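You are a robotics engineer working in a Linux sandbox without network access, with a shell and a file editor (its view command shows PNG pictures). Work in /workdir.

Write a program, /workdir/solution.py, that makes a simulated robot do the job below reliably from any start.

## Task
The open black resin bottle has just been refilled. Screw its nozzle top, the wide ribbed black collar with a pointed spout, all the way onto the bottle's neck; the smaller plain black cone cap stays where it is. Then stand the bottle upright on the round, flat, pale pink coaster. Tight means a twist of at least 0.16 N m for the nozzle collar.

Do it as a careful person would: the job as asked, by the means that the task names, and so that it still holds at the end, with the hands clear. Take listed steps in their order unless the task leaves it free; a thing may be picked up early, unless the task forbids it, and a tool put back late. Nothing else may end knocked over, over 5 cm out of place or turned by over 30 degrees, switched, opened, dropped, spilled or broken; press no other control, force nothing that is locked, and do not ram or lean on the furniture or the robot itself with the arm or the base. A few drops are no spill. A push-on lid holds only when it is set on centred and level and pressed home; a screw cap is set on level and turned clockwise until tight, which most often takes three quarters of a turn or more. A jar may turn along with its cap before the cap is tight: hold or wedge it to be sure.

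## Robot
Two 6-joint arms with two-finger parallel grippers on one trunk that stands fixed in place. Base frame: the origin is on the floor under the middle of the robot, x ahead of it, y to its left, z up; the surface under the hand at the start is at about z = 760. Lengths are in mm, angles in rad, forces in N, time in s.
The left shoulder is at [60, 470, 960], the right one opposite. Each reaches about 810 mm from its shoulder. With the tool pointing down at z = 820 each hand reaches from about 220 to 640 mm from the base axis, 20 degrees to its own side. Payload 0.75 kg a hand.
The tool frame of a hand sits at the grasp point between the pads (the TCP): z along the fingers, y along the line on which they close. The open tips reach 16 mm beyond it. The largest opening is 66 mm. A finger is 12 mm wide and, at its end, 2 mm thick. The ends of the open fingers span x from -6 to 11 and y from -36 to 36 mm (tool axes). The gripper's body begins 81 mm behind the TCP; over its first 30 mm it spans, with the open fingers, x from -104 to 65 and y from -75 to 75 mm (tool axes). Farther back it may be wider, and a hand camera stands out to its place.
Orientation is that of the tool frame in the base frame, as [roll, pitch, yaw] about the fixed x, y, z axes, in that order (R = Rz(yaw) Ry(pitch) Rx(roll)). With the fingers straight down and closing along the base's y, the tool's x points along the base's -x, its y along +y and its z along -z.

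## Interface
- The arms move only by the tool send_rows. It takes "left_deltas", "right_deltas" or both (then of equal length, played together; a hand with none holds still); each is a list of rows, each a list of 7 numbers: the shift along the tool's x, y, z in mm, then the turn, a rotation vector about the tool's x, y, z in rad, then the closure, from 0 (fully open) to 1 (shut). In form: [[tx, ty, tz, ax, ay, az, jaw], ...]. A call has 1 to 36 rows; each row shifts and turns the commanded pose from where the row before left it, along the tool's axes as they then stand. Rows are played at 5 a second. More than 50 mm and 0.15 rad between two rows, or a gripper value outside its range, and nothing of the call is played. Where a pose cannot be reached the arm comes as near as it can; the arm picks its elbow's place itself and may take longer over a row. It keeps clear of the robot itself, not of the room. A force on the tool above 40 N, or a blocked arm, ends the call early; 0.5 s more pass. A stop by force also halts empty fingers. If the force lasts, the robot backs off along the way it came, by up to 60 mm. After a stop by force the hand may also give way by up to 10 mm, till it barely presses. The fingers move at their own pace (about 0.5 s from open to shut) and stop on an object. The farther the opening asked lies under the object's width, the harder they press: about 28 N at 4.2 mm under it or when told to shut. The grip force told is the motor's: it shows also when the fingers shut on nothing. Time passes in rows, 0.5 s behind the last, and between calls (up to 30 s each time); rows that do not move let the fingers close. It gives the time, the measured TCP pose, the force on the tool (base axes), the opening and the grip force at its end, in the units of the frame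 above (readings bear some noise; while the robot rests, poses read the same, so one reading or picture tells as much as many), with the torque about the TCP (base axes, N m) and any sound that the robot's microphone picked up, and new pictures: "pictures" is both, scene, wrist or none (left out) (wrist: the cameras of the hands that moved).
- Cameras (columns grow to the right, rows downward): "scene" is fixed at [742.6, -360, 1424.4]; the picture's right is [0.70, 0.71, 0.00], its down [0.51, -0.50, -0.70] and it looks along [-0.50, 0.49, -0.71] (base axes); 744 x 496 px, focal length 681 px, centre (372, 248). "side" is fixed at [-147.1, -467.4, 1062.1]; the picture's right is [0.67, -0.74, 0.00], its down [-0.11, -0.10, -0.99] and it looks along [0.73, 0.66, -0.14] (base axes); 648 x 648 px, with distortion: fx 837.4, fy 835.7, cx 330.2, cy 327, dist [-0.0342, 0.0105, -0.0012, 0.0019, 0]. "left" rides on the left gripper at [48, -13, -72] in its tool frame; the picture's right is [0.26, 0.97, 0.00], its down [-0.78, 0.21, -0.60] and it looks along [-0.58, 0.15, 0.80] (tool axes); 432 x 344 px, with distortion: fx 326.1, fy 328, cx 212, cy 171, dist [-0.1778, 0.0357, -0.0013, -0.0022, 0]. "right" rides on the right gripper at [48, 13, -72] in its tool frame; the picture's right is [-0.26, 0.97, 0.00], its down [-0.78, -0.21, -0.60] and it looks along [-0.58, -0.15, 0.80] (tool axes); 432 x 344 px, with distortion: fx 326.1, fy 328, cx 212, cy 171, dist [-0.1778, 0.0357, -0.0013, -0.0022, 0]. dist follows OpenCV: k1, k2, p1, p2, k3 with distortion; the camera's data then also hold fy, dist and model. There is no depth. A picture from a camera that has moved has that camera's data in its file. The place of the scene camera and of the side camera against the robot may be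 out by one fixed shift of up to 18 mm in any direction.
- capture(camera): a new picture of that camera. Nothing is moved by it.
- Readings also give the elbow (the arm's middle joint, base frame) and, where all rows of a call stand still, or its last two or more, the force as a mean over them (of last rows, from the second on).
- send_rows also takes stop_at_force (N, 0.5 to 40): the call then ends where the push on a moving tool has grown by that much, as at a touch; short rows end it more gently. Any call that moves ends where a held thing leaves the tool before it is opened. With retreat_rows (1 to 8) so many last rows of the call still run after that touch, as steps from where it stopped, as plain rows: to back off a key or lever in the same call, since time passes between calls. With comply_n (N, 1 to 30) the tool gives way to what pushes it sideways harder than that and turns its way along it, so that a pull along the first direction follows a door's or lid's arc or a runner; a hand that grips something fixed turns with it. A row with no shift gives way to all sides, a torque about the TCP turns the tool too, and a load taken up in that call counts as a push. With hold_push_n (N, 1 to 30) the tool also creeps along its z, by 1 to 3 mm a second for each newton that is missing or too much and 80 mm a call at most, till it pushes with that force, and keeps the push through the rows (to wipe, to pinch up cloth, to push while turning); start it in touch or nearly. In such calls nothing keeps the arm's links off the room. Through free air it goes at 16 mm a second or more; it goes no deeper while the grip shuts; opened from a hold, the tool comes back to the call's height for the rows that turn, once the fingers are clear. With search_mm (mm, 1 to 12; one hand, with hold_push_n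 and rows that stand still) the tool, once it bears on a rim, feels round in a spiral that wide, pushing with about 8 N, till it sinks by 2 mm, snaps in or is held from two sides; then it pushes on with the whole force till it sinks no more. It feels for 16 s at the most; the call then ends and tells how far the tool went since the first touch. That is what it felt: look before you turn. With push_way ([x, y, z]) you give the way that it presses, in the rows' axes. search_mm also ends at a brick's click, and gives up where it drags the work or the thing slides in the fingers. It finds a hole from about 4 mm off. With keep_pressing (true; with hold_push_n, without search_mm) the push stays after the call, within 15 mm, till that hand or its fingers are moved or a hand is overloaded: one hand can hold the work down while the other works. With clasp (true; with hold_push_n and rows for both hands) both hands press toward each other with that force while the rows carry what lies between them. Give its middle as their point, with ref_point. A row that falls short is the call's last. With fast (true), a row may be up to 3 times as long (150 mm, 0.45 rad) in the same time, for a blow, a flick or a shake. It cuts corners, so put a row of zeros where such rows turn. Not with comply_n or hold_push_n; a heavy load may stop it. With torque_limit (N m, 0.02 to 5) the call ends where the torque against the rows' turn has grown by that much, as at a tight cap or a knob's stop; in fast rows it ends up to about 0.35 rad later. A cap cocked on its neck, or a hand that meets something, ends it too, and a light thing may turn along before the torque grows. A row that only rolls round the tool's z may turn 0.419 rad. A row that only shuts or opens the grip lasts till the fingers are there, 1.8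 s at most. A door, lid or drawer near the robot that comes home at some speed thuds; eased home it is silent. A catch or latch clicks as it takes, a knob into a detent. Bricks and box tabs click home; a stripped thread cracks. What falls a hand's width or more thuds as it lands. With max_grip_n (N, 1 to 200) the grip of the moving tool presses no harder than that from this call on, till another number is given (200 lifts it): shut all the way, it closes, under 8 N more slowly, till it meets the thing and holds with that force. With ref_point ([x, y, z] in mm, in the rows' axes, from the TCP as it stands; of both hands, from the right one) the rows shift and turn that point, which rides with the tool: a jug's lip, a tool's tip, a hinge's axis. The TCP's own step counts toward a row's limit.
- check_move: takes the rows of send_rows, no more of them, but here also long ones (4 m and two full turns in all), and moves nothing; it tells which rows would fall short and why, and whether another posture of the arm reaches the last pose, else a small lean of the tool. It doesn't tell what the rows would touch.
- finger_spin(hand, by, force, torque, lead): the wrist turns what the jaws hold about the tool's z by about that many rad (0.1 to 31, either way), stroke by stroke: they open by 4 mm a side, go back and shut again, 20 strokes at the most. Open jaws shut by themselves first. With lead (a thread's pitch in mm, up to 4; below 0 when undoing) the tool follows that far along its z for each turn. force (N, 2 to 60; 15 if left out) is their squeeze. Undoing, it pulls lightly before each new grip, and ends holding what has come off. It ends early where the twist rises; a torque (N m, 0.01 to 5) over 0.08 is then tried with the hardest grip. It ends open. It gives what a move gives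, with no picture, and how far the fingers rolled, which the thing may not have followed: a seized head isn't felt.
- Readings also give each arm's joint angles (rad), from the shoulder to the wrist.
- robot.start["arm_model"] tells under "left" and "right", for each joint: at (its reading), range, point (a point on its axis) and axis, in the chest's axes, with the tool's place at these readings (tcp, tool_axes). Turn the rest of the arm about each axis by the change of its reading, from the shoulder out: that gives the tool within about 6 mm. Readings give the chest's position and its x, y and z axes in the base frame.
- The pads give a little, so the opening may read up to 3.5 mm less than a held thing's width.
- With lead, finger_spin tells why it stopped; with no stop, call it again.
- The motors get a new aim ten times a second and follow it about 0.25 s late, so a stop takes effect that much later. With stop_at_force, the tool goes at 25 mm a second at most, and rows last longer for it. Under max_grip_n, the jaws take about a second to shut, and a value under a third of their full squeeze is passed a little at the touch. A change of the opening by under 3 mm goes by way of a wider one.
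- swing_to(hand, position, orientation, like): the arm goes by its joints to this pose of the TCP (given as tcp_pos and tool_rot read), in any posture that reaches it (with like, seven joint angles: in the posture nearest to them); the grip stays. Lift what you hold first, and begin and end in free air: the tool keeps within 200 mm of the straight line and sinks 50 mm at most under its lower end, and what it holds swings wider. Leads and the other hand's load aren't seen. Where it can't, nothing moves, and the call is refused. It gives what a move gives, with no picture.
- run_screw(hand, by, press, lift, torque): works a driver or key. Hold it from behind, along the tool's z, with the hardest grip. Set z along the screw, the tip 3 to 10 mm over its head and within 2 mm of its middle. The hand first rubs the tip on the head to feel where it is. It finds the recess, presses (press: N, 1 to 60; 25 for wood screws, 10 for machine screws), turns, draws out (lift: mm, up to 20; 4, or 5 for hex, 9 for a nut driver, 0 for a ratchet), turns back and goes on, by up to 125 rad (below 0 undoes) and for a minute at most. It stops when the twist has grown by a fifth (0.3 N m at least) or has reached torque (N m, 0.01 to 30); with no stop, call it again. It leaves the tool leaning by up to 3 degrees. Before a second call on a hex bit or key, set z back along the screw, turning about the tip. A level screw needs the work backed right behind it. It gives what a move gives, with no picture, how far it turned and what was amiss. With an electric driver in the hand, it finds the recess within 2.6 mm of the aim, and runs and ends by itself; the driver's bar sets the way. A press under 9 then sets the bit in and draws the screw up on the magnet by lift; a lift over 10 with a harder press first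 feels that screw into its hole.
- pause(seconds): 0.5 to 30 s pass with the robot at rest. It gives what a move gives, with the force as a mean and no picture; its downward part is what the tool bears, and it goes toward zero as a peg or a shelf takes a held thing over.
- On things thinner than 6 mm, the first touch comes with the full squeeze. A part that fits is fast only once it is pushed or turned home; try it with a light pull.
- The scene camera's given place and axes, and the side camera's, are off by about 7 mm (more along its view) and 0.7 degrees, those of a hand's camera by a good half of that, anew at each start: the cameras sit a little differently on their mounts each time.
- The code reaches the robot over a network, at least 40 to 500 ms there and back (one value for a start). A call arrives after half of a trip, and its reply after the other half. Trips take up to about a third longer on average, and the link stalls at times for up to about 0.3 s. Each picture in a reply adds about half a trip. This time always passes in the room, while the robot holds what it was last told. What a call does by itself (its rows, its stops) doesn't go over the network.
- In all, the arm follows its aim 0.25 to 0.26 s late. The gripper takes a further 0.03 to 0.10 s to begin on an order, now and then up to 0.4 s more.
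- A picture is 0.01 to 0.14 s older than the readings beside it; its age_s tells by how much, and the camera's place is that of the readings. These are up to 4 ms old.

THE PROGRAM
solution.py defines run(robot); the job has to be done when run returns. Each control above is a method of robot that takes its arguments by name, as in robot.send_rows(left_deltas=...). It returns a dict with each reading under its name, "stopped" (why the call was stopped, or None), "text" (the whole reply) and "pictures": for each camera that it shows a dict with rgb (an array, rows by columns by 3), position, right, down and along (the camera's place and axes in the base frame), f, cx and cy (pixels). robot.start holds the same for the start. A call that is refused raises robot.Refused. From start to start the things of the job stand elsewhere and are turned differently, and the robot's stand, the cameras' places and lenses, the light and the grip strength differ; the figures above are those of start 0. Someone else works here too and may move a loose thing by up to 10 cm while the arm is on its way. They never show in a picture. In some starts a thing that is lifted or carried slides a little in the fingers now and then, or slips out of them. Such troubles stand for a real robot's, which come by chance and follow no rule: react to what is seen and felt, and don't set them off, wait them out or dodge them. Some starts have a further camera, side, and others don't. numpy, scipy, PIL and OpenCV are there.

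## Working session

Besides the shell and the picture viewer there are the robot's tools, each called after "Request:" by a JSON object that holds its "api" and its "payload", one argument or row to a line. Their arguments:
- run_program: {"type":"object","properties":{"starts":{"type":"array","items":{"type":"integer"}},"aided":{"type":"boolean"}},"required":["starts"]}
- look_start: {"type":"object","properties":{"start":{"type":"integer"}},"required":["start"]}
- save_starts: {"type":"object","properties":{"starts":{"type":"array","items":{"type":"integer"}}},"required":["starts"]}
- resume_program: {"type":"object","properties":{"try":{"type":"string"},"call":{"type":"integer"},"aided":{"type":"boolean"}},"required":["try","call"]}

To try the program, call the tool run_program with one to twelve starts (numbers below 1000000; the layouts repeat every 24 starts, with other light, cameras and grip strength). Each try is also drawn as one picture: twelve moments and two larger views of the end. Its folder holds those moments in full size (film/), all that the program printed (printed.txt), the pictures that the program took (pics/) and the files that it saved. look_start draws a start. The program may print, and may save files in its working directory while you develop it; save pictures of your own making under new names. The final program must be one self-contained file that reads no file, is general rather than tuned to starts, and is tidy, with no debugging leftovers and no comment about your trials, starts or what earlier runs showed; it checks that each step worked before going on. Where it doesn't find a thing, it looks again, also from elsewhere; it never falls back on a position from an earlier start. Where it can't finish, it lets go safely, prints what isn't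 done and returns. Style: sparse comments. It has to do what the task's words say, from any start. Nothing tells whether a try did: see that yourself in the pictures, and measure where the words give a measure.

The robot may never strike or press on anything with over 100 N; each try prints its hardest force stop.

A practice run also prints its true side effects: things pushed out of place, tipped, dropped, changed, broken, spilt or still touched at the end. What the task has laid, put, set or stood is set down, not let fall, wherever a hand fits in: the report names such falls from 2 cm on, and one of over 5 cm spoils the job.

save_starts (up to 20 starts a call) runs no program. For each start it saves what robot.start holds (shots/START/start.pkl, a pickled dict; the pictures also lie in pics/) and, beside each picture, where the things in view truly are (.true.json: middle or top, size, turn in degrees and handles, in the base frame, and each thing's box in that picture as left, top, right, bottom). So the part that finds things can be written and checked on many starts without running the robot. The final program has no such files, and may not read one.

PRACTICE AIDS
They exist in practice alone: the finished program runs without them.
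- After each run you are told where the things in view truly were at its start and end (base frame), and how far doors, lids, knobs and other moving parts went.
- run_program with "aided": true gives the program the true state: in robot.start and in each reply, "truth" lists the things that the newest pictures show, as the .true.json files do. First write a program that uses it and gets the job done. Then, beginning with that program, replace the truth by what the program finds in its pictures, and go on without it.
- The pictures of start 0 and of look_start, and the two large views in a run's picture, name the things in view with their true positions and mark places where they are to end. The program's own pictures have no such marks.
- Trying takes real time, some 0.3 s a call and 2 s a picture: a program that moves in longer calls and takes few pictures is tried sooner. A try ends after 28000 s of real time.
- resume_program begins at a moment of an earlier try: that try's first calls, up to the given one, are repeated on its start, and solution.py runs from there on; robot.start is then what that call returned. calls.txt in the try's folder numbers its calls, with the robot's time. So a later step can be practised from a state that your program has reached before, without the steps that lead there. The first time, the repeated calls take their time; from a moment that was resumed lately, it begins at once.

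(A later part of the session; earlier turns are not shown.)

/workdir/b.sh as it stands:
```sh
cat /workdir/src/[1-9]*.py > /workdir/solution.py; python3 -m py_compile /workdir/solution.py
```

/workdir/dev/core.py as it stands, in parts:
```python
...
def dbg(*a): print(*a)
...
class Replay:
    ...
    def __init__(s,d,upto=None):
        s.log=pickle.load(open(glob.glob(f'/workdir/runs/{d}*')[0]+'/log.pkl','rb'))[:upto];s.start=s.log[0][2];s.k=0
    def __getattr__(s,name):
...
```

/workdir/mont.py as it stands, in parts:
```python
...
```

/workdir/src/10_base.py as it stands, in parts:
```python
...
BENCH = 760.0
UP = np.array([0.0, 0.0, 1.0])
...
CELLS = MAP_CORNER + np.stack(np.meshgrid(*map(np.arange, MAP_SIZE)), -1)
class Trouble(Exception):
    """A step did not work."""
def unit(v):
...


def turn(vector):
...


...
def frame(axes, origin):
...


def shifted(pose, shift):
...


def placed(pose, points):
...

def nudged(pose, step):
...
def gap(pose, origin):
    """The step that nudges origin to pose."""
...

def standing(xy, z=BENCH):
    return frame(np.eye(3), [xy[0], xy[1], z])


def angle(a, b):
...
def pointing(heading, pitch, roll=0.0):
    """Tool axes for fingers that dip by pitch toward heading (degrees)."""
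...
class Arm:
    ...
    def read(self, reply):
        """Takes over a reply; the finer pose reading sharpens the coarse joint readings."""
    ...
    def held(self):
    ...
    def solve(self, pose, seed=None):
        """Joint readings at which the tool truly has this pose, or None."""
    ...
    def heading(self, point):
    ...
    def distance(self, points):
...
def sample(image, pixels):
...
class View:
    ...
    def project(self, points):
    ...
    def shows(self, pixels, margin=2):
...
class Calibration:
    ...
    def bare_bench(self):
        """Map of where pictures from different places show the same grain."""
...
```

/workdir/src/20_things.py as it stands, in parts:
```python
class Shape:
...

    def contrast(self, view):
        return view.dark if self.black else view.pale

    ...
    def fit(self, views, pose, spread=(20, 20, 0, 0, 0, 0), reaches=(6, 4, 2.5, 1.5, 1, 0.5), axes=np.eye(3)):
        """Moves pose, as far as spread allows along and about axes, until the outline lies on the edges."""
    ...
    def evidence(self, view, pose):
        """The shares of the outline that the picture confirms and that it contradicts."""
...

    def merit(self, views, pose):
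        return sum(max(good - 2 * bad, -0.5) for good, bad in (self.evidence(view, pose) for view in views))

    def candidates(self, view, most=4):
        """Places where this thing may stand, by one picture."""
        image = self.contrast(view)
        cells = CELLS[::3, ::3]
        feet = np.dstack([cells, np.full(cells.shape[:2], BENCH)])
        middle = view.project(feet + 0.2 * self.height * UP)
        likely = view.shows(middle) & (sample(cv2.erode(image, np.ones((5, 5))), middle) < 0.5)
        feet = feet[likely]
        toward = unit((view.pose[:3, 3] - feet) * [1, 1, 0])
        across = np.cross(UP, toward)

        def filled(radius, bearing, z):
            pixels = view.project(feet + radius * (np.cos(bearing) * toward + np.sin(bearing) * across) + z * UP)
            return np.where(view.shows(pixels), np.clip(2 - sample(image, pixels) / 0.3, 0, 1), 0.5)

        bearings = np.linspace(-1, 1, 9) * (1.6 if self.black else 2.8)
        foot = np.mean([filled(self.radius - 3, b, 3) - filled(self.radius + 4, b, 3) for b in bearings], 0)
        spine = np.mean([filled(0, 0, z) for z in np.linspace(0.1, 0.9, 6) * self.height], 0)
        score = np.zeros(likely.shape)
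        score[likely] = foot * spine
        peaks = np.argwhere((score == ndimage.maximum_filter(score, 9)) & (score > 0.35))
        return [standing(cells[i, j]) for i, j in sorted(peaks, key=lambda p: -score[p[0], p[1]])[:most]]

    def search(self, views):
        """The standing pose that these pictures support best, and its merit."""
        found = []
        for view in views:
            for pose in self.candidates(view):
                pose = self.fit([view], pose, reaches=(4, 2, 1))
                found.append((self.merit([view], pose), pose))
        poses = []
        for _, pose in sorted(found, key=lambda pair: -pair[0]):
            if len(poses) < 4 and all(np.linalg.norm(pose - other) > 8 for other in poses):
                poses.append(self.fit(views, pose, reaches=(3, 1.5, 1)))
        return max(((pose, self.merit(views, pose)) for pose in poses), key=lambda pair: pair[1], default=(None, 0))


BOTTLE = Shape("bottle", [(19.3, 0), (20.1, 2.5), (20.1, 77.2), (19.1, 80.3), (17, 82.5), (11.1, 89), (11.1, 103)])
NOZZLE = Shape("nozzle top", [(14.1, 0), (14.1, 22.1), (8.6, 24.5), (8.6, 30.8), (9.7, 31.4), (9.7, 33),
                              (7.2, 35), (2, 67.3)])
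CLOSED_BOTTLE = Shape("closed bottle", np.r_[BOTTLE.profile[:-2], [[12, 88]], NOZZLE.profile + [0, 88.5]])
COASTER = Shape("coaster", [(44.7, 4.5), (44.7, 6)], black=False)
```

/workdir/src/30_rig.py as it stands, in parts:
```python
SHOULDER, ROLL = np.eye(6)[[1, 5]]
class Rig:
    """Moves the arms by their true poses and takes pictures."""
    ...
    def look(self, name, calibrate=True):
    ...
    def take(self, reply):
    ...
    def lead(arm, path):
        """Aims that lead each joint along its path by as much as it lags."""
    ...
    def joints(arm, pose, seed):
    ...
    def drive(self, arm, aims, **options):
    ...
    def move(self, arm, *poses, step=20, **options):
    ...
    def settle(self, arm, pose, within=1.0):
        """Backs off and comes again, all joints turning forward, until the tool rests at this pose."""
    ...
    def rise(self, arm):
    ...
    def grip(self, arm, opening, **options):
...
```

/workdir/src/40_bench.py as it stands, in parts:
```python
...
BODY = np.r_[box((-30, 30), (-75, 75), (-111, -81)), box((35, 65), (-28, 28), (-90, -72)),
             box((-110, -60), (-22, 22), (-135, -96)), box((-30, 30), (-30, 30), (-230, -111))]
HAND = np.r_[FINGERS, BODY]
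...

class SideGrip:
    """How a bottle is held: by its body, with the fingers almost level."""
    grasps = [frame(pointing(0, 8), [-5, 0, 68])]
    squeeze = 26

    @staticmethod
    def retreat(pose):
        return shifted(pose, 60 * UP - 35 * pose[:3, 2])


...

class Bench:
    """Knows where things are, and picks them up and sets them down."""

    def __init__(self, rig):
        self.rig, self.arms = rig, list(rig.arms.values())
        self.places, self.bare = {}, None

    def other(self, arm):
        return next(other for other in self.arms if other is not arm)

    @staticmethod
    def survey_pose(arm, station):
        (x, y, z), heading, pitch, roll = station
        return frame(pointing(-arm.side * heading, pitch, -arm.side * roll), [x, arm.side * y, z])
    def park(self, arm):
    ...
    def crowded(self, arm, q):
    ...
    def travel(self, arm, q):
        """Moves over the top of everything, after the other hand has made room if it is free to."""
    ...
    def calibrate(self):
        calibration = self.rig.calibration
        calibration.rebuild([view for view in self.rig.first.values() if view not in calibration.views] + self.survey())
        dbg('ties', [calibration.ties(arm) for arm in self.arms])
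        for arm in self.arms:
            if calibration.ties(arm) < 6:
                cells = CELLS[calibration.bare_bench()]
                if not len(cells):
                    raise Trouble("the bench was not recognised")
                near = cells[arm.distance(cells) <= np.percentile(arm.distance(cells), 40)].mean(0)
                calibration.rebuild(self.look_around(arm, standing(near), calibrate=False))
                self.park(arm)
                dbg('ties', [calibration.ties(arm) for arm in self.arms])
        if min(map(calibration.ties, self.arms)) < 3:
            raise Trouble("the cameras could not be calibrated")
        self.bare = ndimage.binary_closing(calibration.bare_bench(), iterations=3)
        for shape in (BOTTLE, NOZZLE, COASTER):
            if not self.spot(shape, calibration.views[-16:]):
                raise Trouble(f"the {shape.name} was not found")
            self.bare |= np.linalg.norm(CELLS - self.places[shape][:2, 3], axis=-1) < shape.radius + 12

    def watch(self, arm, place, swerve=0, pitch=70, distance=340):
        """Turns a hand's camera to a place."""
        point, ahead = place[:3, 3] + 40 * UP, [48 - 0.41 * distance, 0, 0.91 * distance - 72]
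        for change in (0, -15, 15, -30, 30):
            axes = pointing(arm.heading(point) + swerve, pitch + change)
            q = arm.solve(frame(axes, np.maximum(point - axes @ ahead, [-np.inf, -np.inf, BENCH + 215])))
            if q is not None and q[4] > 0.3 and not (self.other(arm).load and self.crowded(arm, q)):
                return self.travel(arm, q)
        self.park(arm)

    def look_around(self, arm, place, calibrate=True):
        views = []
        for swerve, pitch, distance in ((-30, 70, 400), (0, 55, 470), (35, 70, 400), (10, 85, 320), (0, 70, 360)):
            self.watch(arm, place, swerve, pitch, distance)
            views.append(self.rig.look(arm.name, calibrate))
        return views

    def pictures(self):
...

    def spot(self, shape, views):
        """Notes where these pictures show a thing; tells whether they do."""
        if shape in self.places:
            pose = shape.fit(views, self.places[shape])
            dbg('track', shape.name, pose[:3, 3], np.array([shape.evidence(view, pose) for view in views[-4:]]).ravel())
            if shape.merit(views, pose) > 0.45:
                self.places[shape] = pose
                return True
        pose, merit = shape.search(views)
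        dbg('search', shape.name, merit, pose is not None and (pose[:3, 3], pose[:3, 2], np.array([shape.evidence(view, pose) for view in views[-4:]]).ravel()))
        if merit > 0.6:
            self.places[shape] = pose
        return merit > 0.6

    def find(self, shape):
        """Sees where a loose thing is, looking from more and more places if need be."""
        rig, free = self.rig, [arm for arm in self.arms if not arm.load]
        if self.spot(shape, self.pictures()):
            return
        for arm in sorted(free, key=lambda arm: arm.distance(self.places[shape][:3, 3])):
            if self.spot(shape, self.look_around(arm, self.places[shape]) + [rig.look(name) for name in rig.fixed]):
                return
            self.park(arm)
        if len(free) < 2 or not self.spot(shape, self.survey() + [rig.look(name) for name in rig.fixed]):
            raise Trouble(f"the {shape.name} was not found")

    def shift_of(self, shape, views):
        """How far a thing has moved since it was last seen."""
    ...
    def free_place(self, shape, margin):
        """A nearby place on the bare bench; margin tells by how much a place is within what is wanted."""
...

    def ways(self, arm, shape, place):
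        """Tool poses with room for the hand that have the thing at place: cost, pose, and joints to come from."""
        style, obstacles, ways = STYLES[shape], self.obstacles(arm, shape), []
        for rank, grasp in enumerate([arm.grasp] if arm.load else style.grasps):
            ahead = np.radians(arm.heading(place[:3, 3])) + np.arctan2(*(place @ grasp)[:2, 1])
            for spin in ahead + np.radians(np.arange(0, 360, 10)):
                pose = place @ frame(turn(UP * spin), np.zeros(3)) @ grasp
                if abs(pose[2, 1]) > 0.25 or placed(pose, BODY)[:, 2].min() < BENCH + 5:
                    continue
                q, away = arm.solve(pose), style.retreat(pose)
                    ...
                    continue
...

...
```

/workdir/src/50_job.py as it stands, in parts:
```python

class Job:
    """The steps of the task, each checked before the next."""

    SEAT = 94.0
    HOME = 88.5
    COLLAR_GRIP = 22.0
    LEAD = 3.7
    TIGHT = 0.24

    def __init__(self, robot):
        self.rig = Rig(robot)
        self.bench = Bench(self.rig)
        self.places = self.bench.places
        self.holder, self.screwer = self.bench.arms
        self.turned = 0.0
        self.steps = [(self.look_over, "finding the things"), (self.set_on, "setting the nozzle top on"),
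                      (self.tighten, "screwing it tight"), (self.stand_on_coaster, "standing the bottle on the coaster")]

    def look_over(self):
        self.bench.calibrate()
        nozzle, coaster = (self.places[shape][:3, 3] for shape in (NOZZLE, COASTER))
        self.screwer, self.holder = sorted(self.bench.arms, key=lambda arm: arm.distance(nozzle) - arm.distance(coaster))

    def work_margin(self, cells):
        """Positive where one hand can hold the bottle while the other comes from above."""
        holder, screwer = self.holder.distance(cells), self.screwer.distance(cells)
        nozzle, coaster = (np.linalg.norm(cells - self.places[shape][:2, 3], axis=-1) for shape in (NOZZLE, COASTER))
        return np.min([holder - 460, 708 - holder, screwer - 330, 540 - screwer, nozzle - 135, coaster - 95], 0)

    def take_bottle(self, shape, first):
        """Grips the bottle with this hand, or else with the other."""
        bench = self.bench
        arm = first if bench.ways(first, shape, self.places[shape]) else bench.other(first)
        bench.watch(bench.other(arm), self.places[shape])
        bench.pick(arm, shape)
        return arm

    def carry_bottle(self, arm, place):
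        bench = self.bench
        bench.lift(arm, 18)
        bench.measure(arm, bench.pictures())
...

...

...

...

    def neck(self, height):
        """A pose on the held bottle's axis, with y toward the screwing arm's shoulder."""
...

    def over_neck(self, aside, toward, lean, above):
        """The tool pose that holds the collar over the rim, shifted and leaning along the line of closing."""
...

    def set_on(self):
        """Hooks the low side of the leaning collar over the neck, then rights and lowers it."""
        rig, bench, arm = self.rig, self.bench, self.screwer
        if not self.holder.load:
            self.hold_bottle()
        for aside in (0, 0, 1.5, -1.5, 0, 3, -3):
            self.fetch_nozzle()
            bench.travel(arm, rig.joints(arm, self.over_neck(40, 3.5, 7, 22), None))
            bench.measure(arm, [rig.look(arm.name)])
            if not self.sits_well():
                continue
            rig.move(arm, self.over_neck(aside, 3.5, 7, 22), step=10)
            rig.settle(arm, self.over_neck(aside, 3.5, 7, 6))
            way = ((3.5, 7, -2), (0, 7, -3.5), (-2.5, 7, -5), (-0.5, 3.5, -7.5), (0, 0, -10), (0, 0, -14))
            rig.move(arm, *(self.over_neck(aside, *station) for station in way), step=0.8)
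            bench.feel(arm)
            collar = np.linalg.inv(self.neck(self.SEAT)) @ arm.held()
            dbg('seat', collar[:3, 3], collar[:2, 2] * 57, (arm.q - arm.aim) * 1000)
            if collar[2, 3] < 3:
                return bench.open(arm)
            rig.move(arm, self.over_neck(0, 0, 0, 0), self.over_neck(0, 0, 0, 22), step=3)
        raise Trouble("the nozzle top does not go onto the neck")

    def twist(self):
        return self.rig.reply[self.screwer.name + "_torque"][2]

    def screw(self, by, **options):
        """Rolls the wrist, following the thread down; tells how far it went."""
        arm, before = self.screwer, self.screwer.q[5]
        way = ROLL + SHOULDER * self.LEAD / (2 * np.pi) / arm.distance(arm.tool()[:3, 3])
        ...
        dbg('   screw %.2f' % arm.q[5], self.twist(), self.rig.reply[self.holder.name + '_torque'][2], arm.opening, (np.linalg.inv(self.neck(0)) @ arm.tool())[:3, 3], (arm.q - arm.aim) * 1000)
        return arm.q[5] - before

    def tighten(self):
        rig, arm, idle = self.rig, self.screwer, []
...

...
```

View /workdir/runs/016_start1/film.png

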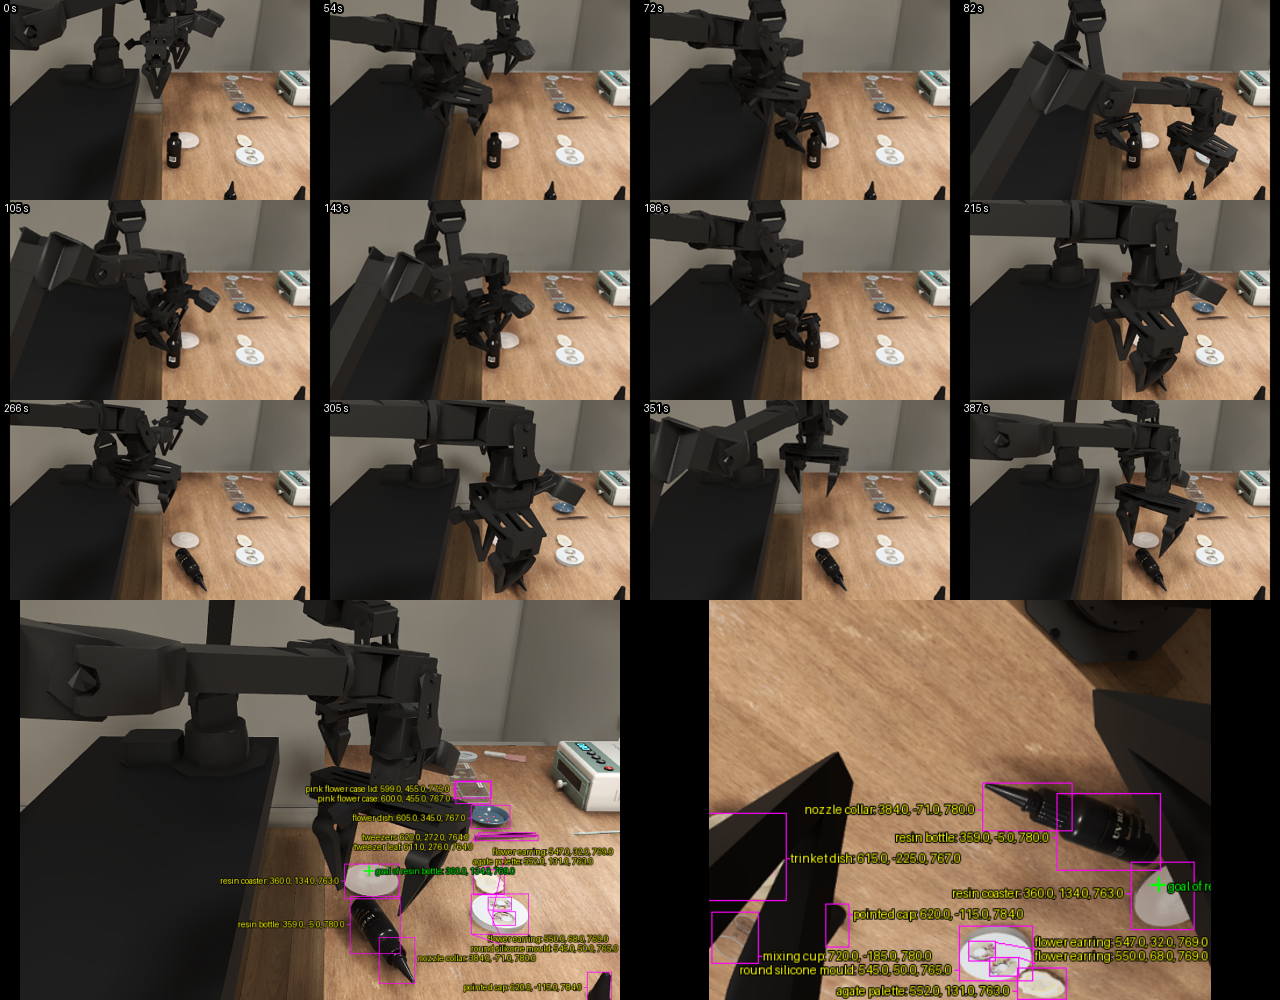

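```bash
cd /workdir; python3 - <<'E'
p='src/20_things.py';s=open(p).read()
a=s.index("    def merit(self");b=s.index("\n\nBOTTLE = ")
s=s[:a]+'''    def merit(self, views, pose):
        doubt = 2 if self.black else 1
        return sum(max(good - doubt * bad, -0.5) for good, bad in (self.evidence(view, pose) for view in views))

    def filled(self, view, points):
        pixels = view.project(points)
        return np.where(view.shows(pixels), np.clip(2 - sample(self.contrast(view), pixels) / 0.3, 0, 1), 0.5)

    def standing_score(self, view, feet, _):
        toward = unit((view.pose[:3, 3] - feet) * [1, 1, 0])
        spokes = [np.cos(bearing) * toward + np.sin(bearing) * np.cross(UP, toward)
                  for bearing in np.linspace(-1, 1, 9) * (1.6 if self.black else 2.8)]
        inner, outer = (self.filled(view, feet + 3 * UP + (self.radius + by) * np.array(spokes)) for by in (-3, 4))
        spine = [self.filled(view, feet + z * UP) for z in np.linspace(0.1, 0.9, 6) * self.height]
        return np.mean(inner - outer, 0) * np.mean(spine, 0)

    def lying_score(self, view, feet, axis):
        across, score = unit(np.cross(axis, view.pose[:3, 3] - feet)), 0
        for z in np.linspace(0.06, 0.9, 8) * self.height:
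            radius = np.interp(z, *self.profile.T[::-1])
            for by, sign in ((max(radius - 3, 0), 1), (radius + 5, -1)):
                score += sign * sum(self.filled(view, feet + z * axis + way * by * across) for way in (-1, 1)) / 16
        return score

    def candidates(self, view, lying):
        """Poses in which this thing may stand or lie, by one picture."""
        cells = CELLS[::3, ::3]
        middles = np.dstack([cells, np.full(cells.shape[:2], BENCH + (self.radius if lying else 0.2 * self.height))])
        filled = self.filled(view, middles)
        likely = (filled > 0.55) & (ndimage.minimum_filter(filled, int(1.5 * self.radius)) < 0.1)
        turns = [pointing(heading, 0) for heading in range(0, 360, 10)] if lying else [np.eye(3)]
        scores = np.zeros((len(turns), *likely.shape))
        for score, axes in zip(scores, turns):
            feet = middles[likely] - 0.2 * self.height * axes[:, 2]
            score[likely] = (self.lying_score if lying else self.standing_score)(view, feet, axes[:, 2])
        score, best = scores.max(0), scores.argmax(0)
        peaks = map(tuple, np.argwhere((score == ndimage.maximum_filter(score, 9)) & (score > 0.35)))
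        return [frame(turns[best[peak]], middles[peak] - 0.2 * self.height * turns[best[peak]][:, 2])
                for peak in sorted(peaks, key=lambda peak: -score[peak])[:4]]

    def refit(self, views, pose, reaches=(6, 4, 2.5, 1.5, 1, 0.5)):
        """The merit and the pose that fits best near this one, with a leaning toward standing upright."""
        fits = []
        if pose[2, 2] > 0.9:
            fits.append((1.0, self.fit(views, frame(np.eye(3), pose[:3, 3]), reaches=reaches)))
        if pose[2, 2] < 0.9 or self.black and len(views) > 1:
            fits.append((0.8 if fits else 1.0, self.fit(views, pose, (20, 20, 2, 0.1, 0.1, 0.3), reaches)))
        return max(((weight * self.merit(views, fit), fit) for weight, fit in fits), key=lambda pair: pair[0])

    def search(self, views):
        """The merit and the pose that these pictures support best, anywhere on the bench."""
        fits = [(0, None)]
        for lying in (False, True):
            found = [self.refit([view], pose, (5, 2.5, 1)) for view in views for pose in self.candidates(view, lying)]
            poses = []
            for _, pose in sorted(found, key=lambda pair: -pair[0]):
                if len(poses) < 4 and all(np.linalg.norm(pose - other) > 8 for other in poses):
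                    poses.append(pose)
            fits += [self.refit(views, pose, (4, 2.5, 1.5, 1)) for pose in poses]
            best = max(fits, key=lambda pair: pair[0])
            if best[0] > 0.3 * len(views) or not self.black:
                break
        return best
'''+s[b:]
open(p,'w').write(s)

p='src/40_bench.py';s=open(p).read()
a=s.index("class SideGrip");b=s.index("class Bench")
s=s[:a].rstrip('\n')+'''


def grasp_at(height, pitch, depth):
    """A tool pose in a thing's frame: aimed at its axis at this height, with the TCP so far beyond."""
    axes = pointing(0, pitch)
    return frame(axes, height * UP + depth * axes[:, 2])


STEADYING = [grasp_at(67, 8, -5)]
CARRYING = [grasp_at(42, 28, 5), grasp_at(54, 18, 5), grasp_at(67, 8, 3)]
COLLAR = [grasp_at(12, pitch, -9) for pitch in (90, 70, 55, 45, 37)]


def retreat(pose):
    return shifted(pose, 35 * UP - 35 * pose[:3, 2])


def upright(pose):
    return pose[2, 2] > 0.995


def apart(pose, other):
    return np.linalg.norm(pose[:2, 3] - other[:2, 3])


'''+s[b:]
a=s.index("    def spot(");b=s.index("    def find(")
s=s[:a]+'''    def spot(self, shape, views):
        """Notes where these pictures show a thing; tells whether they do."""
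        merit, pose = shape.refit(views, self.places[shape]) if shape in self.places else (0, None)
        dbg('track', shape.name, merit, pose is not None and (pose[:3, 3], pose[:3, 2], np.array([shape.evidence(view, pose) for view in views[-4:]]).ravel()))
        if merit < 0.45:
            merit, pose = shape.search(views)
            dbg('search', shape.name, merit, pose is not None and (pose[:3, 3], pose[:3, 2], np.array([shape.evidence(view, pose) for view in views[-4:]]).ravel()))
            if merit < 0.75:
                return False
        self.places[shape] = pose
        return True

'''+s[b:]
a=s.index("    def ways(")
s=s[:a]+'''    def ways(self, arm, shape, place, grasps):
        """Tool poses with room for the hand that have the thing at place: cost, pose, and joints to come from."""
        obstacles, ways = self.obstacles(arm, shape), []
        for rank, grasp in enumerate(grasps):
            ahead = np.radians(arm.heading(place[:3, 3])) + np.arctan2(*(place @ grasp)[:2, 1])
            for spin in ahead + np.radians(np.arange(0, 360, 10)):
                pose = place @ frame(turn(UP * spin), np.zeros(3)) @ grasp
                if abs(pose[2, 1]) > 0.3 or placed(pose, BODY)[:, 2].min() < BENCH + 3:
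                    continue
                q = arm.solve(pose)
                start = None if q is None else arm.solve(retreat(pose), q)
                if start is None or min(np.sign(q[4]) * np.array([q[4], start[4]])) < 0.2:
                    continue
                room = min(obstacles.query(placed(p, HAND))[0].min() for p in (pose, retreat(pose)))
                if room > 8:
                    cost = 3 * rank + abs(q[3]) + 0.1 * abs(q[5]) + 5 * abs(pose[2, 1]) + max(0, 45 - room) / 15
                    ways.append((cost, pose, start))
        return ways

    def choose(self, arm, shape, place, grasps):
        ways = self.ways(arm, shape, place, grasps)
        if not ways:
            raise Trouble(f"the {arm.name} hand has no way to the {shape.name}'s place")
        dbg('choose', shape.name, len(ways), min(ways, key=lambda way: way[0])[::2])
        return min(ways, key=lambda way: way[0])[1:]

    def pick(self, arm, shape, grasps):
        """Grips a thing, looking on the way whether it is still where it was."""
        rig, before = self.rig, self.places[shape]
        pose, start = self.choose(arm, shape, before, grasps)
        self.travel(arm, start)
        self.watch_other(arm, before)
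        if self.shift_of(shape, self.pictures()) < 6:
            rig.move(arm, shifted(pose, self.places[shape][:3, 3] - before[:3, 3] + 8 * UP), step=9)
            if self.shift_of(shape, self.pictures()) < 6:
                return self.close(arm, shape, shifted(pose, self.places[shape][:3, 3] - before[:3, 3]))
        raise Trouble(f"the {shape.name} has moved")

    def watch_other(self, arm, place):
        if not self.other(arm).load:
            self.watch(self.other(arm), place)

    def close(self, arm, shape, pose):
        self.rig.settle(arm, pose, 1.3)
        self.rig.grip(arm, 0, max_grip_n=200 if shape is NOZZLE else 26)
        dbg('closed', shape.name, arm.opening, self.rig.reply[arm.name + '_gripper_force'])
        if not -4.5 < arm.opening - 2 * shape.radius < 2.5:
            raise Trouble(f"the {arm.name} hand missed the {shape.name}")
        thing = np.linalg.inv(arm.tool()) @ self.places[shape]
        square = turn(np.cross(thing[:3, 2], thing[:3, 2] * [1, 0, 1]))
        arm.load, arm.grasp = shape, np.linalg.inv(frame(square @ thing[:3, :3], thing[:3, 3] * [1, 0, 1]))

    def holds(self, arm):
        """Whether the fingers still have their load."""
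        if arm.load:
            self.places[arm.load] = standing(arm.held()[:2, 3])
            if arm.opening < 2 * arm.load.radius - 6:
                arm.load = None
        return arm.load is not None

    def feel(self, arm):
        shape = arm.load
        if not self.holds(arm):
            raise Trouble(f"the {shape.name} slipped out of the {arm.name} hand")

    def measure(self, arm, views):
        """Sees how the held thing sits in the fingers."""
        self.feel(arm)
        shape, tool, fits = arm.load, arm.tool(), []
        for lean, sunk in ((0, 0), (0, 7), (0, 16), (0.2, 3), (-0.2, 3), (0.4, 3), (-0.4, 3)):
            pose = shifted(tool @ frame(turn([0, lean, 0]), np.zeros(3)) @ np.linalg.inv(arm.grasp), -sunk * UP)
            pose = shape.fit(views, pose, (4, 1, 4, 0.015, 0.1, 0.015), axes=tool[:3, :3])
            fits.append((shape.merit(views, pose) - 0.03 * bool(fits), pose))
        merit, pose = max(fits, key=lambda fit: fit[0])
        dbg('measure', shape.name, np.array([fit[0] for fit in fits]), 'change', gap(np.linalg.inv(tool) @ pose, np.linalg.inv(arm.grasp)) * [1, 1, 1, 57, 57, 57], pose[:3, 3], pose[:2, 2] * 57)
        if merit > 0.2:
            arm.grasp = np.linalg.inv(pose) @ tool

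    def lift(self, arm, by):
        self.rig.move(arm, shifted(arm.tool(), by * UP), step=3)

    def carry(self, arm, place):
        """Takes the held thing a leg nearer to place: low and round the other things if it can, else over them."""
        pose, start = self.choose(arm, arm.load, place, [arm.grasp])
        here, goal = arm.tool(), shifted(pose, (BENCH + self.HOVER - place[2, 3]) * UP)
        points = np.r_[HAND, placed(np.linalg.inv(arm.grasp), arm.load.cloud)]
        way, obstacles = gap(goal, here), self.obstacles(arm, arm.load)
        legs = int(np.linalg.norm(way[:2]) / 90) + 1
        for bow in (0, 30, -30, 60, -60, 100, -100) if np.linalg.norm(way[3:5]) < 0.5 else ():
            aside = bow * unit(np.cross(UP, way[:3]))
            route = [shifted(nudged(here, way * share), np.sin(np.pi * share) * aside)
                     for share in np.linspace(0, 1, 6 * legs + 1)]
            room = [obstacles.query(placed(on_way, points))[0].min() for on_way in route]
            if min(room) > np.clip(min(room[0], room[-1]) - 2, 5, 20):
                if all(q is not None and q[4] * arm.q[4] > 0.02 for q in (arm.solve(p, arm.q) for p in route)):
                    dbg('carry', bow, min(room))
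                    return self.rig.move(arm, *route[1:7], step=4)
        self.travel(arm, start)
        self.rig.move(arm, goal, step=8)

    def bring(self, arm, place, stand=None):
        """Carries the held thing to place, or onto a stand that may be moved meanwhile, and stands it there."""
        for _ in range(16):
            self.watch_other(arm, arm.held())
            views = self.pictures()
            self.measure(arm, views)
            seen = not stand or self.spot(stand, views)
            if stand:
                place = shifted(self.places[stand], stand.height * UP)
            height = placed(arm.held(), arm.load.cloud)[:, 2].min() - BENCH
            if apart(arm.held(), place) < 12 and upright(arm.held()):
                if not seen:
                    raise Trouble(f"the {stand.name} is no longer where it was")
                return self.set_down(arm, place)
            if height < self.HOVER - 6:
                self.lift(arm, self.HOVER - height)
            else:
                self.carry(arm, place)
        raise Trouble(f"the {arm.load.name} does not arrive at its place")

    def set_down(self, arm, place):
        """Lowers the held thing until it stands at place, and lets go."""
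        rig, pose = self.rig, self.choose(arm, arm.load, place, [arm.grasp])[0]
        rig.settle(arm, shifted(pose, 5 * UP), 2.0)
        for _ in range(12):
            height = arm.tool()[2, 3]
            rig.drive(arm, [arm.aim + k * SHOULDER / arm.distance(place[:3, 3]) for k in (1, 2)])
            dbg('   lower', arm.held()[:3, 3], (arm.q - arm.aim) * 1000)
            if height - arm.tool()[2, 3] < 0.7 and arm.held()[2, 3] < place[2, 3] + 2.5:
                break
        self.places[arm.load] = standing(arm.held()[:2, 3], place[2, 3])
        self.release(arm)

    def transfer(self, shape, place, stand=None):
        """Moves a thing to place with whichever hand can; tells whether one can."""
        arms = sorted(self.arms, key=lambda arm: arm.distance(place[:3, 3]) + arm.distance(self.places[shape][:3, 3]))
        for grasp in COLLAR if shape is NOZZLE else CARRYING:
            for arm in arms:
                if self.ways(arm, shape, self.places[shape], [grasp]) and self.ways(arm, shape, place, [grasp]):
                    self.pick(arm, shape, [grasp])
                    self.lift(arm, self.HOVER)
                    self.bring(arm, place, stand)
                    return True
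        return False

    def open(self, arm):
        arm.load = None
        if arm.jaw:
            self.rig.grip(arm, min(arm.opening + 6, 66))
            self.rig.grip(arm, 66)

    def release(self, arm):
        """Opens the fingers and draws them clear."""
        self.open(arm)
        if arm.tool()[2, 3] < BENCH + 100 and arm.solve(retreat(arm.tool()), arm.q) is not None:
            self.rig.move(arm, retreat(arm.tool()), step=10)
        self.rig.rise(arm)
'''
s=s.replace('''sets them down."""

    def __init__''','''sets them down."""

    HOVER = 15.0

    def __init__''')
s=s.replace('''            if q is not None and q[4] > 0.3 and not (self.other(arm).load and self.crowded(arm, q)):
                return self.travel(arm, q)
        self.park(arm)
''','''            if q is not None and q[4] > 0.3 and not self.crowded(arm, q):
                try:
                    return self.rig.travel(arm, q)
                except self.rig.robot.Refused:
                    continue
        self.park(arm)
''')
s=s.replace('''        views = []
        for swerve,''','''        views = []
        if not self.other(arm).load:
            self.park(self.other(arm))
        for swerve,''')
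s=s.replace("place[:3, 3] + 40 * UP, [48","np.r_[place[:2, 3], BENCH + 40], [48")
open(p,'w').write(s)
E
cat > dev/t16.py <<'E'
from core import *
import time
R=Replay('007');rig=Rig(R);B=Bench(rig);L,Rr=B.arms
for d in range(380,790,40):
    p=L.shoulder[:2]+d*unit(np.array([410,-620.]))
    o=[]
    for g in CARRYING+STEADYING:
        w=B.ways(L,BOTTLE,standing(p),[g]); b=min(w,key=lambda x:x[0]) if w else None
        o.append('%2d %.2f %.2f'%(len(w),b[0],b[2][4]) if w else '      -      ')
    print(d,*o,sep=' | ')
for shape,gs,lean in ((CLOSED_BOTTLE,CARRYING,0),(NOZZLE,COLLAR,0),(NOZZLE,COLLAR,15)):
  for p in ((340,40),(400,-100),(450,-200)):
    o=[]
    for h in range(0,360,30):
        pl=frame(pointing(h,lean),[*p,BENCH+shape.radius+lean/3])
        o.append('/'.join(''.join(str(k) for k,g in enumerate(gs) if B.ways(a,shape,pl,[g])) for a in (L,Rr)))
    print(shape.name,lean,p,o)
print([len(B.ways(Rr,NOZZLE,standing((420,-200)),[g])) for g in COLLAR])
E
cd dev; python3 t16.py
```

```text
380 | 29 0.00 -0.90 | 27 0.00 -1.26 | 23 0.00 -1.60 | 23 0.00 -1.63
420 | 27 0.00 -0.81 | 25 0.00 -1.13 | 23 0.00 -1.45 | 23 0.00 -1.47
460 | 25 0.00 -0.72 | 23 0.00 -1.03 | 21 0.00 -1.32 | 21 0.00 -1.34
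500 | 21 0.00 -0.64 | 21 0.00 -0.93 | 19 0.00 -1.21 | 19 0.00 -1.23
540 | 19 0.00 -0.55 | 17 0.00 -0.83 | 17 0.00 -1.10 | 17 0.00 -1.12
580 | 15 0.00 -0.46 | 15 0.00 -0.74 | 15 0.00 -1.00 | 15 0.00 -1.02
620 | 13 0.00 -0.37 | 13 0.00 -0.64 | 13 0.00 -0.90 | 13 0.00 -0.91
660 | 11 0.00 -0.27 | 11 0.00 -0.53 |  9 0.00 -0.79 |  9 0.00 -0.81
700 |  6 1.16 -0.25 |  7 0.00 -0.42 |  7 0.00 -0.68 |  7 0.00 -0.70
740 |  2 1.41 0.21 |  3 0.00 -0.30 |  3 0.00 -0.55 |  3 0.00 -0.57
780 |       -       |       -       |       -       |       -      
closed bottle 0 (340, 40) ['012/', '012/', '012/', '012/', '012/', '012/012', '012/012', '012/012', '012/012', '2/012', '/012', '2/012']
closed bottle 0 (400, -100) ['/012', '/2', '012/2', '012/012', '012/012', '012/012', '012/012', '/012', '/012', '/012', '/012', '/012']
closed bottle 0 (450, -200) ['/012', '/12', '/012', '/012', '/012', '/012', '/012', '/012', '/012', '/012', '/012', '/012']
nozzle top 0 (340, 40) ['4/', '34/', '34/', '34/', '34/', '34/4', '34/34', '34/34', '34/34', '/34', '/34', '/34']
nozzle top 0 (400, -100) ['/4', '/', '34/', '34/', '34/34', '34/34', '34/34', '/34', '/34', '/34', '/34', '/34']
nozzle top 0 (450, -200) ['/4', '/', '/', '/34', '/34', '/34', '/34', '/34', '/34', '/34', '/34', '/34']
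nozzle top 15 (340, 40) ['/', '/', '/', '/', '/', '/', '/', '/', '/', '/', '/', '/']
nozzle top 15 (400, -100) ['/', '/', '/', '/', '/', '/', '/', '/', '/', '/', '/', '/']
nozzle top 15 (450, -200) ['/', '/', '/', '/', '/', '/', '/', '/', '/', '/', '/', '/']
[35, 35, 32, 29, 25]
```

```bash
cd /workdir; python3 - <<'E'
p='src/40_bench.py';s=open(p).read()
s=s.replace("shifted(pose, (BENCH + self.HOVER - place[2, 3]) * UP)","shifted(pose, (self.HOVER - arm.load.clearance(place)) * UP)")
s=s.replace("height = placed(arm.held(), arm.load.cloud)[:, 2].min() - BENCH","height = arm.load.clearance(arm.held())")
s=s.replace("< 12 and upright(arm.held())","< 12 and angle(arm.held()[:3, 2], place[:3, 2]) < 6")
s=s.replace("self.places[arm.load] = standing(arm.held()[:2, 3], place[2, 3])","self.places[arm.load] = frame(place[:3, :3], [*arm.held()[:2, 3], place[2, 3]])")
s=s.replace("(90, 70, 55, 45, 37)","(90, 70, 55, 45, 37, 15, -10, -30)")
open(p,'w').write(s)
p='src/20_things.py';s=open(p).read()
s=s.replace('''    def contrast(self''','''    def clearance(self, pose):
        return placed(pose, self.rings)[..., 2].min() - BENCH

    def contrast(self''')
open(p,'w').write(s)
p='src/10_base.py';s=open(p).read()
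s=s.replace('''def standing(xy, z=BENCH):
    return frame(np.eye(3), [xy[0], xy[1], z])''','''def standing(xy):
    return frame(np.eye(3), [xy[0], xy[1], BENCH])''')
open(p,'w').write(s)

p='src/50_job.py';s=open(p).read()
neck=s[s.index("    def neck("):s.index("    def set_on(")]
screw=s[s.index("    def twist("):s.index("    def tighten(")]
s='''

class Job:
    """The steps of the task, each checked before the next."""

    SEAT = 94.0
    HOME = 88.5
    COLLAR_GRIP = 22.0
    LEAD = 3.7
    TIGHT = 0.24

    def __init__(self, robot):
        self.rig = Rig(robot)
        self.bench = Bench(self.rig)
        self.places = self.bench.places
        self.holder, self.screwer = self.bench.arms
        self.seated, self.turns, self.idle = False, 0.0, []

    def work_margin(self, cells):
        """Positive where one hand can hold the bottle while the other comes from above."""
        holder, screwer = self.holder.distance(cells), self.screwer.distance(cells)
        coaster = np.linalg.norm(cells - self.places[COASTER][:2, 3], axis=-1)
        return np.min([holder - 460, 708 - holder, screwer - 330, 540 - screwer, coaster - 90], 0)

    def nozzle_margin(self, cells):
        return np.minimum(100 - np.abs(self.screwer.distance(cells) - 430), self.away_from(BOTTLE, cells))

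    def away_from(self, shape, cells):
        return np.linalg.norm(cells - self.places[shape][:2, 3], axis=-1) - 130 if shape in self.places else np.inf

    def move_bottle(self, shape):
        place = self.bench.free_place(shape, lambda cells: np.minimum(self.work_margin(cells),
                                                                      self.away_from(NOZZLE, cells)))
        if not self.bench.transfer(shape, place):
            raise Trouble("no hand has a way to the bottle")

    def move_nozzle(self):
        """Stands the nozzle top at a handy place, or failing that lays it there with its spout toward the arm."""
        bench = self.bench
        place = bench.free_place(NOZZLE, self.nozzle_margin)
        lying = frame(pointing(self.screwer.heading(place[:3, 3]) + 180, 0), place[:3, 3] + NOZZLE.radius * UP)
        if not (bench.transfer(NOZZLE, place) or bench.transfer(NOZZLE, lying)):
            raise Trouble("no hand has a way to the nozzle top")

    def arrange(self):
        """Gets bottle and nozzle top to stand where the hands have room to work."""
        for _ in range(5):
            bottle, nozzle = self.places[BOTTLE], self.places[NOZZLE]
            if not upright(bottle) or self.work_margin(bottle[:2, 3]) < -25:
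                self.move_bottle(BOTTLE)
            elif apart(bottle, nozzle) < 90 or not self.bench.ways(self.screwer, NOZZLE, nozzle, COLLAR[:1]):
                self.move_nozzle()
            else:
                return
        raise Trouble("bottle and nozzle top could not be brought between the hands")

    def hold_bottle(self):
        self.bench.pick(self.holder, BOTTLE, STEADYING)
        self.bench.measure(self.holder, self.bench.pictures())

    def sits_well(self):
        nozzle = np.linalg.inv(self.screwer.grasp)
        return angle(nozzle[:3, 2], -UP) < 6 and abs(nozzle[0, 3]) < 5 and 12 < nozzle[2, 3] < 29

'''+neck+'''    def set_on(self):
        """Hooks the low side of the leaning collar over the neck, then rights and lowers it."""
        rig, bench, arm = self.rig, self.bench, self.screwer
        bench.pick(arm, NOZZLE, COLLAR[:1])
        bench.lift(arm, 25)
        bench.measure(arm, [rig.look(arm.name)])
        for aside in (0, 0, 1.5, -1.5, 3, -3):
            if self.sits_well():
                bench.travel(arm, rig.joints(arm, self.over_neck(40, 3.5, 7, 22), None))
                bench.measure(arm, [rig.look(arm.name)])
            if not self.sits_well():
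                raise Trouble("the nozzle top sits askew in the fingers")
            rig.move(arm, self.over_neck(aside, 3.5, 7, 22), step=10)
            rig.settle(arm, self.over_neck(aside, 3.5, 7, 6))
            way = ((3.5, 7, -2), (0, 7, -3.5), (-2.5, 7, -5), (-0.5, 3.5, -7.5), (0, 0, -10), (0, 0, -14))
            rig.move(arm, *(self.over_neck(aside, *station) for station in way), step=0.8)
            bench.feel(arm)
            collar = np.linalg.inv(self.neck(self.SEAT)) @ arm.held()
            dbg('seat', collar[:3, 3], collar[:2, 2] * 57, (arm.q - arm.aim) * 1000)
            if collar[2, 3] < 3:
                self.seated, self.turns = True, 0.0
                return bench.open(arm)
            rig.move(arm, self.over_neck(0, 0, 0, 0), self.over_neck(0, 0, 0, 22), step=3)
        raise Trouble("the nozzle top does not go onto the neck")

    def collar_height(self):
        return max(self.SEAT - self.LEAD * self.turns, self.HOME)

'''+screw.replace("tells how far it went","tells how many turns it went").replace("return arm.q[5] - before","return (arm.q[5] - before) / (2 * np.pi)")+'''    def grip_collar(self):
        """Winds the open hand back, notes the wrist's own friction, and shuts it on the collar."""
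        rig, arm = self.rig, self.screwer
        wound_back = frame(pointing(-90, 90, -155), (self.collar_height() + self.COLLAR_GRIP) * UP)
        over = rig.joints(arm, self.neck(15) @ wound_back, None)
        if apart(arm.tool(), self.neck(0)) > 20:
            self.bench.travel(arm, over)
        rig.drive(arm, rig.lead(arm, [np.r_[over[:5], arm.q[5]]] * 3 + [over]))
        rig.settle(arm, self.neck(0) @ wound_back, 0.9)
        for _ in range(3):
            self.screw(0.04)
            self.idle.append(self.twist())
        rig.grip(arm, 0, max_grip_n=200)
        if abs(arm.opening - 2 * NOZZLE.radius + 1) > 3:
            raise Trouble("the collar is not where it should be")

    def stroke(self, tight):
        """Turns the collar as far as the wrist goes, in small steps once it resists; tells whether it is tight."""
        arm, width, twists = self.screwer, self.screwer.opening, []
        while arm.q[5] < 2.75 and arm.opening > width - 1.5 and len(twists) < 10:
            self.turns += self.screw(0.05)
            twists.append(self.twist() - np.median(self.idle))
            if len(twists) >= 3:
                if np.median(twists[-3:]) > tight:
                    dbg('TIGHT after %.2f turns' % self.turns, np.array(twists), self.idle)
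                    return True
                if np.median(twists[-3:]) < 0.15:
                    self.turns += self.screw(2.8 - arm.q[5], torque_limit=0.14)
                    twists = []
        return False

    def tighten(self):
        for _ in range(6):
            self.grip_collar()
            self.bench.feel(self.holder)
            # Fingers that have slid round the collar can't give the full reserve over 0.16 N m.
            if self.stroke(self.TIGHT if self.turns < 1.7 else 0.19):
                if self.turns > 1:
                    self.places[CLOSED_BOTTLE] = self.places.pop(BOTTLE)
                    del self.places[NOZZLE]
                    return
                # Stiff this early, the collar is cocked: back it off.
                self.turns = max(self.turns + self.screw(-2.8 - self.screwer.q[5]), 0)
            self.bench.open(self.screwer)
        raise Trouble("the nozzle top does not get tight")

    def stand_on_coaster(self):
        bench = self.bench
        for _ in range(4):
            bottle, top = self.places[CLOSED_BOTTLE], shifted(self.places[COASTER], COASTER.height * UP)
            dbg('off centre', apart(bottle, top))
            if upright(bottle) and apart(bottle, top) < 14:
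                return
            if not bench.transfer(CLOSED_BOTTLE, top, COASTER):
                self.move_bottle(CLOSED_BOTTLE)
            for shape in (CLOSED_BOTTLE, COASTER):
                bench.find(shape)
        raise Trouble("the bottle does not stand on the coaster")

    def work(self):
        bench = self.bench
        if NOZZLE in self.places:
            if not self.seated:
                self.arrange()
            self.hold_bottle()
            if not self.seated:
                self.set_on()
            self.tighten()
            for arm in (self.screwer, self.holder):
                bench.release(arm)
                bench.park(arm)
        self.stand_on_coaster()
        for arm in bench.arms:
            bench.park(arm)

    def let_go(self):
        """Sets down whatever is held, and takes the hands away."""
        bench = self.bench
        for arm in (self.screwer, self.holder):
            if bench.holds(arm) and arm.load.clearance(arm.held()) > 3:
                if arm.load is NOZZLE:
                    self.rig.rise(arm)
                margin = self.nozzle_margin if arm.load is NOZZLE else lambda cells: 700 - arm.distance(cells)
                bench.bring(arm, bench.free_place(arm.load, margin))
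            bench.release(arm)
            bench.park(arm)

    def look_again(self):
        bench = self.bench
        for shape in list(self.places):
            if shape is not NOZZLE:
                bench.find(shape)
        if NOZZLE in self.places:
            if self.seated:
                self.places[NOZZLE] = shifted(self.places[BOTTLE], self.collar_height() * UP)
            bench.find(NOZZLE)
            self.seated = apart(self.places[NOZZLE], self.places[BOTTLE]) < 5

    def undone(self):
        screwing = ["screwing the nozzle top on"] if CLOSED_BOTTLE not in self.places else []
        return " and ".join(screwing + ["standing the bottle on the coaster"])


def run(robot):
    job = Job(robot)
    for attempt in range(4):
        try:
            if attempt:
                job.let_go()
            if job.bench.bare is None:
                job.bench.calibrate()
            else:
                job.look_again()
            job.work()
            print("The nozzle top is tight and the bottle stands on the coaster.")
            return
        except (Trouble, robot.Refused) as trouble:
            print(f"Starting over, as {trouble}.")
            dbg('TROUBLE', trouble)
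    print(f"Not done: {job.undone()}.")
'''
open(p,'w').write(s)

p='src/40_bench.py';s=open(p).read()
s=s.replace('''        self.bare = ndimage.binary_closing(calibration.bare_bench(), iterations=3)
''','''        bare = ndimage.binary_closing(calibration.bare_bench(), iterations=3)
''').replace('''            self.bare |= np.linalg.norm(CELLS - self.places[shape][:2, 3], axis=-1) < shape.radius + 12
''','''            bare |= np.linalg.norm(CELLS - self.places[shape][:2, 3], axis=-1) < shape.radius + 12
        self.bare = bare
''')
open(p,'w').write(s)
p='src/90_debug.py';s=open(p).read()
s+='''if _os.path.exists('/workdir/dev/inject.py'): exec(open('/workdir/dev/inject.py').read())
'''
open(p,'w').write(s)
E
sh b.sh
cat > dev/t17.py <<'E'
from core import *
import time
def load(run,upto=None):
    """calibrated rig + generator of views by call number"""
    R=Replay(run);rig=Rig(R);B=Bench(rig);B.calibrate()
    def views(ks):
        out=[]
        for k in ks:
            n,a,r=R.log[k]
            if n!='capture': continue
            j=max(i for i in range(k) if 'left_tcp_pos' in R.log[i][2]);rig.take(R.log[j][2]);R.k=k-1;out.append(rig.look(a['camera']))
        return out
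    return R,rig,B,views
if __name__=='__main__':
    t=time.time();R,rig,B,views=load('016_start1/');print(time.time()-t)
    for ks in (range(114,118),range(118,135),range(135,154),range(154,176)):
        v=views(ks);t=time.time();m,p=CLOSED_BOTTLE.search(v);print(len(v),m,placed(p,51.5*UP),p[:3,2],time.time()-t)
    cv2.imwrite('/workdir/v/a.png',B.bare[::-2,::2].astype(np.uint8)*255)
E
sed -i "s#glob.glob(f'/workdir/runs/{d}\*')#glob.glob(f'/workdir/runs/{d}'+('' if d[-1]=='/' else '*'))#" dev/core.py; cd dev; python3 t17.py | cut -c1-200
```

```text
ties [7, 7]
track bottle 0 False
search bottle 3.9389130409747803 (array([315.19,  20.21, 760.  ]), array([ 0., -0.,  1.]), array([0.72, 0.  , 0.85, 0.04, 0.47, 0.  , 0.25, 0.  ]))
track nozzle top 0 False
search nozzle top 6.834298286994443 (array([ 446.69, -119.4 ,  760.  ]), array([-0., -0.,  1.]), array([0.98, 0.  , 0.98, 0.  , 0.97, 0.02, 0.75, 0.17]))
track coaster 0 False
search coaster 5.466666666666667 (array([356.68, 134.15, 760.  ]), array([-0., -0.,  1.]), array([0.45, 0.02, 0.58, 0.  , 0.98, 0.  , 0.48, 0.02]))
41.13169836997986
4 0.24018703898840882 [354.66  -4.35 779.13] [ 0.33 -0.95 -0.02] 6.035382270812988
7 3.5489771641721077 [355.45  -4.65 780.37] [ 0.35 -0.94 -0.  ] 13.716780662536621
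7 3.659538880286712 [356.06  -4.7  780.42] [ 0.34 -0.94  0.  ] 12.000638008117676
14 4.259437773907288 [356.01  -4.86 780.39] [ 0.34 -0.94 -0.  ] 22.758603811264038
```

```bash
cd /workdir; cat > dev/inject.py <<'E'
def _which():
    return [tuple(round(v) for v in t['middle'][:2]) for t in _L.start.get('truth') or [] if t['name']=='resin bottle']
_m = Bench.measure; _n = [0]
def _measure(self, arm, views):
    if arm.load is NOZZLE and arm.held()[2, 3] > BENCH + 100 and _n[0] < 1 and _which() and _which()[0] in ((360, -12), (377, -74)):
        _n[0] += 1; dbg('INJECT drop'); self.rig.grip(arm, 36); self.rig.grip(arm, 0)
    return _m(self, arm, views)
Bench.measure = _measure
E
python3 - <<'E'
import pickle
L=pickle.load(open('/workdir/runs/016_start7/log.pkl','rb'))
print(L[0][2]['truth'][0])
E
sh b.sh
```

```text
{'name': 'resin bottle', 'centre': [377.0, -74.0, 811.0], 'size': [41.0, 41.0, 103.0], 'yaw': 64.0, 'tilt': 0, 'foot_top_z': [760.0, 863.0]}
```

```bash
cd /workdir; sed -i "s/t\['middle'\]/t['centre']/" dev/inject.py; sh b.sh
```

```text
(no output)
```

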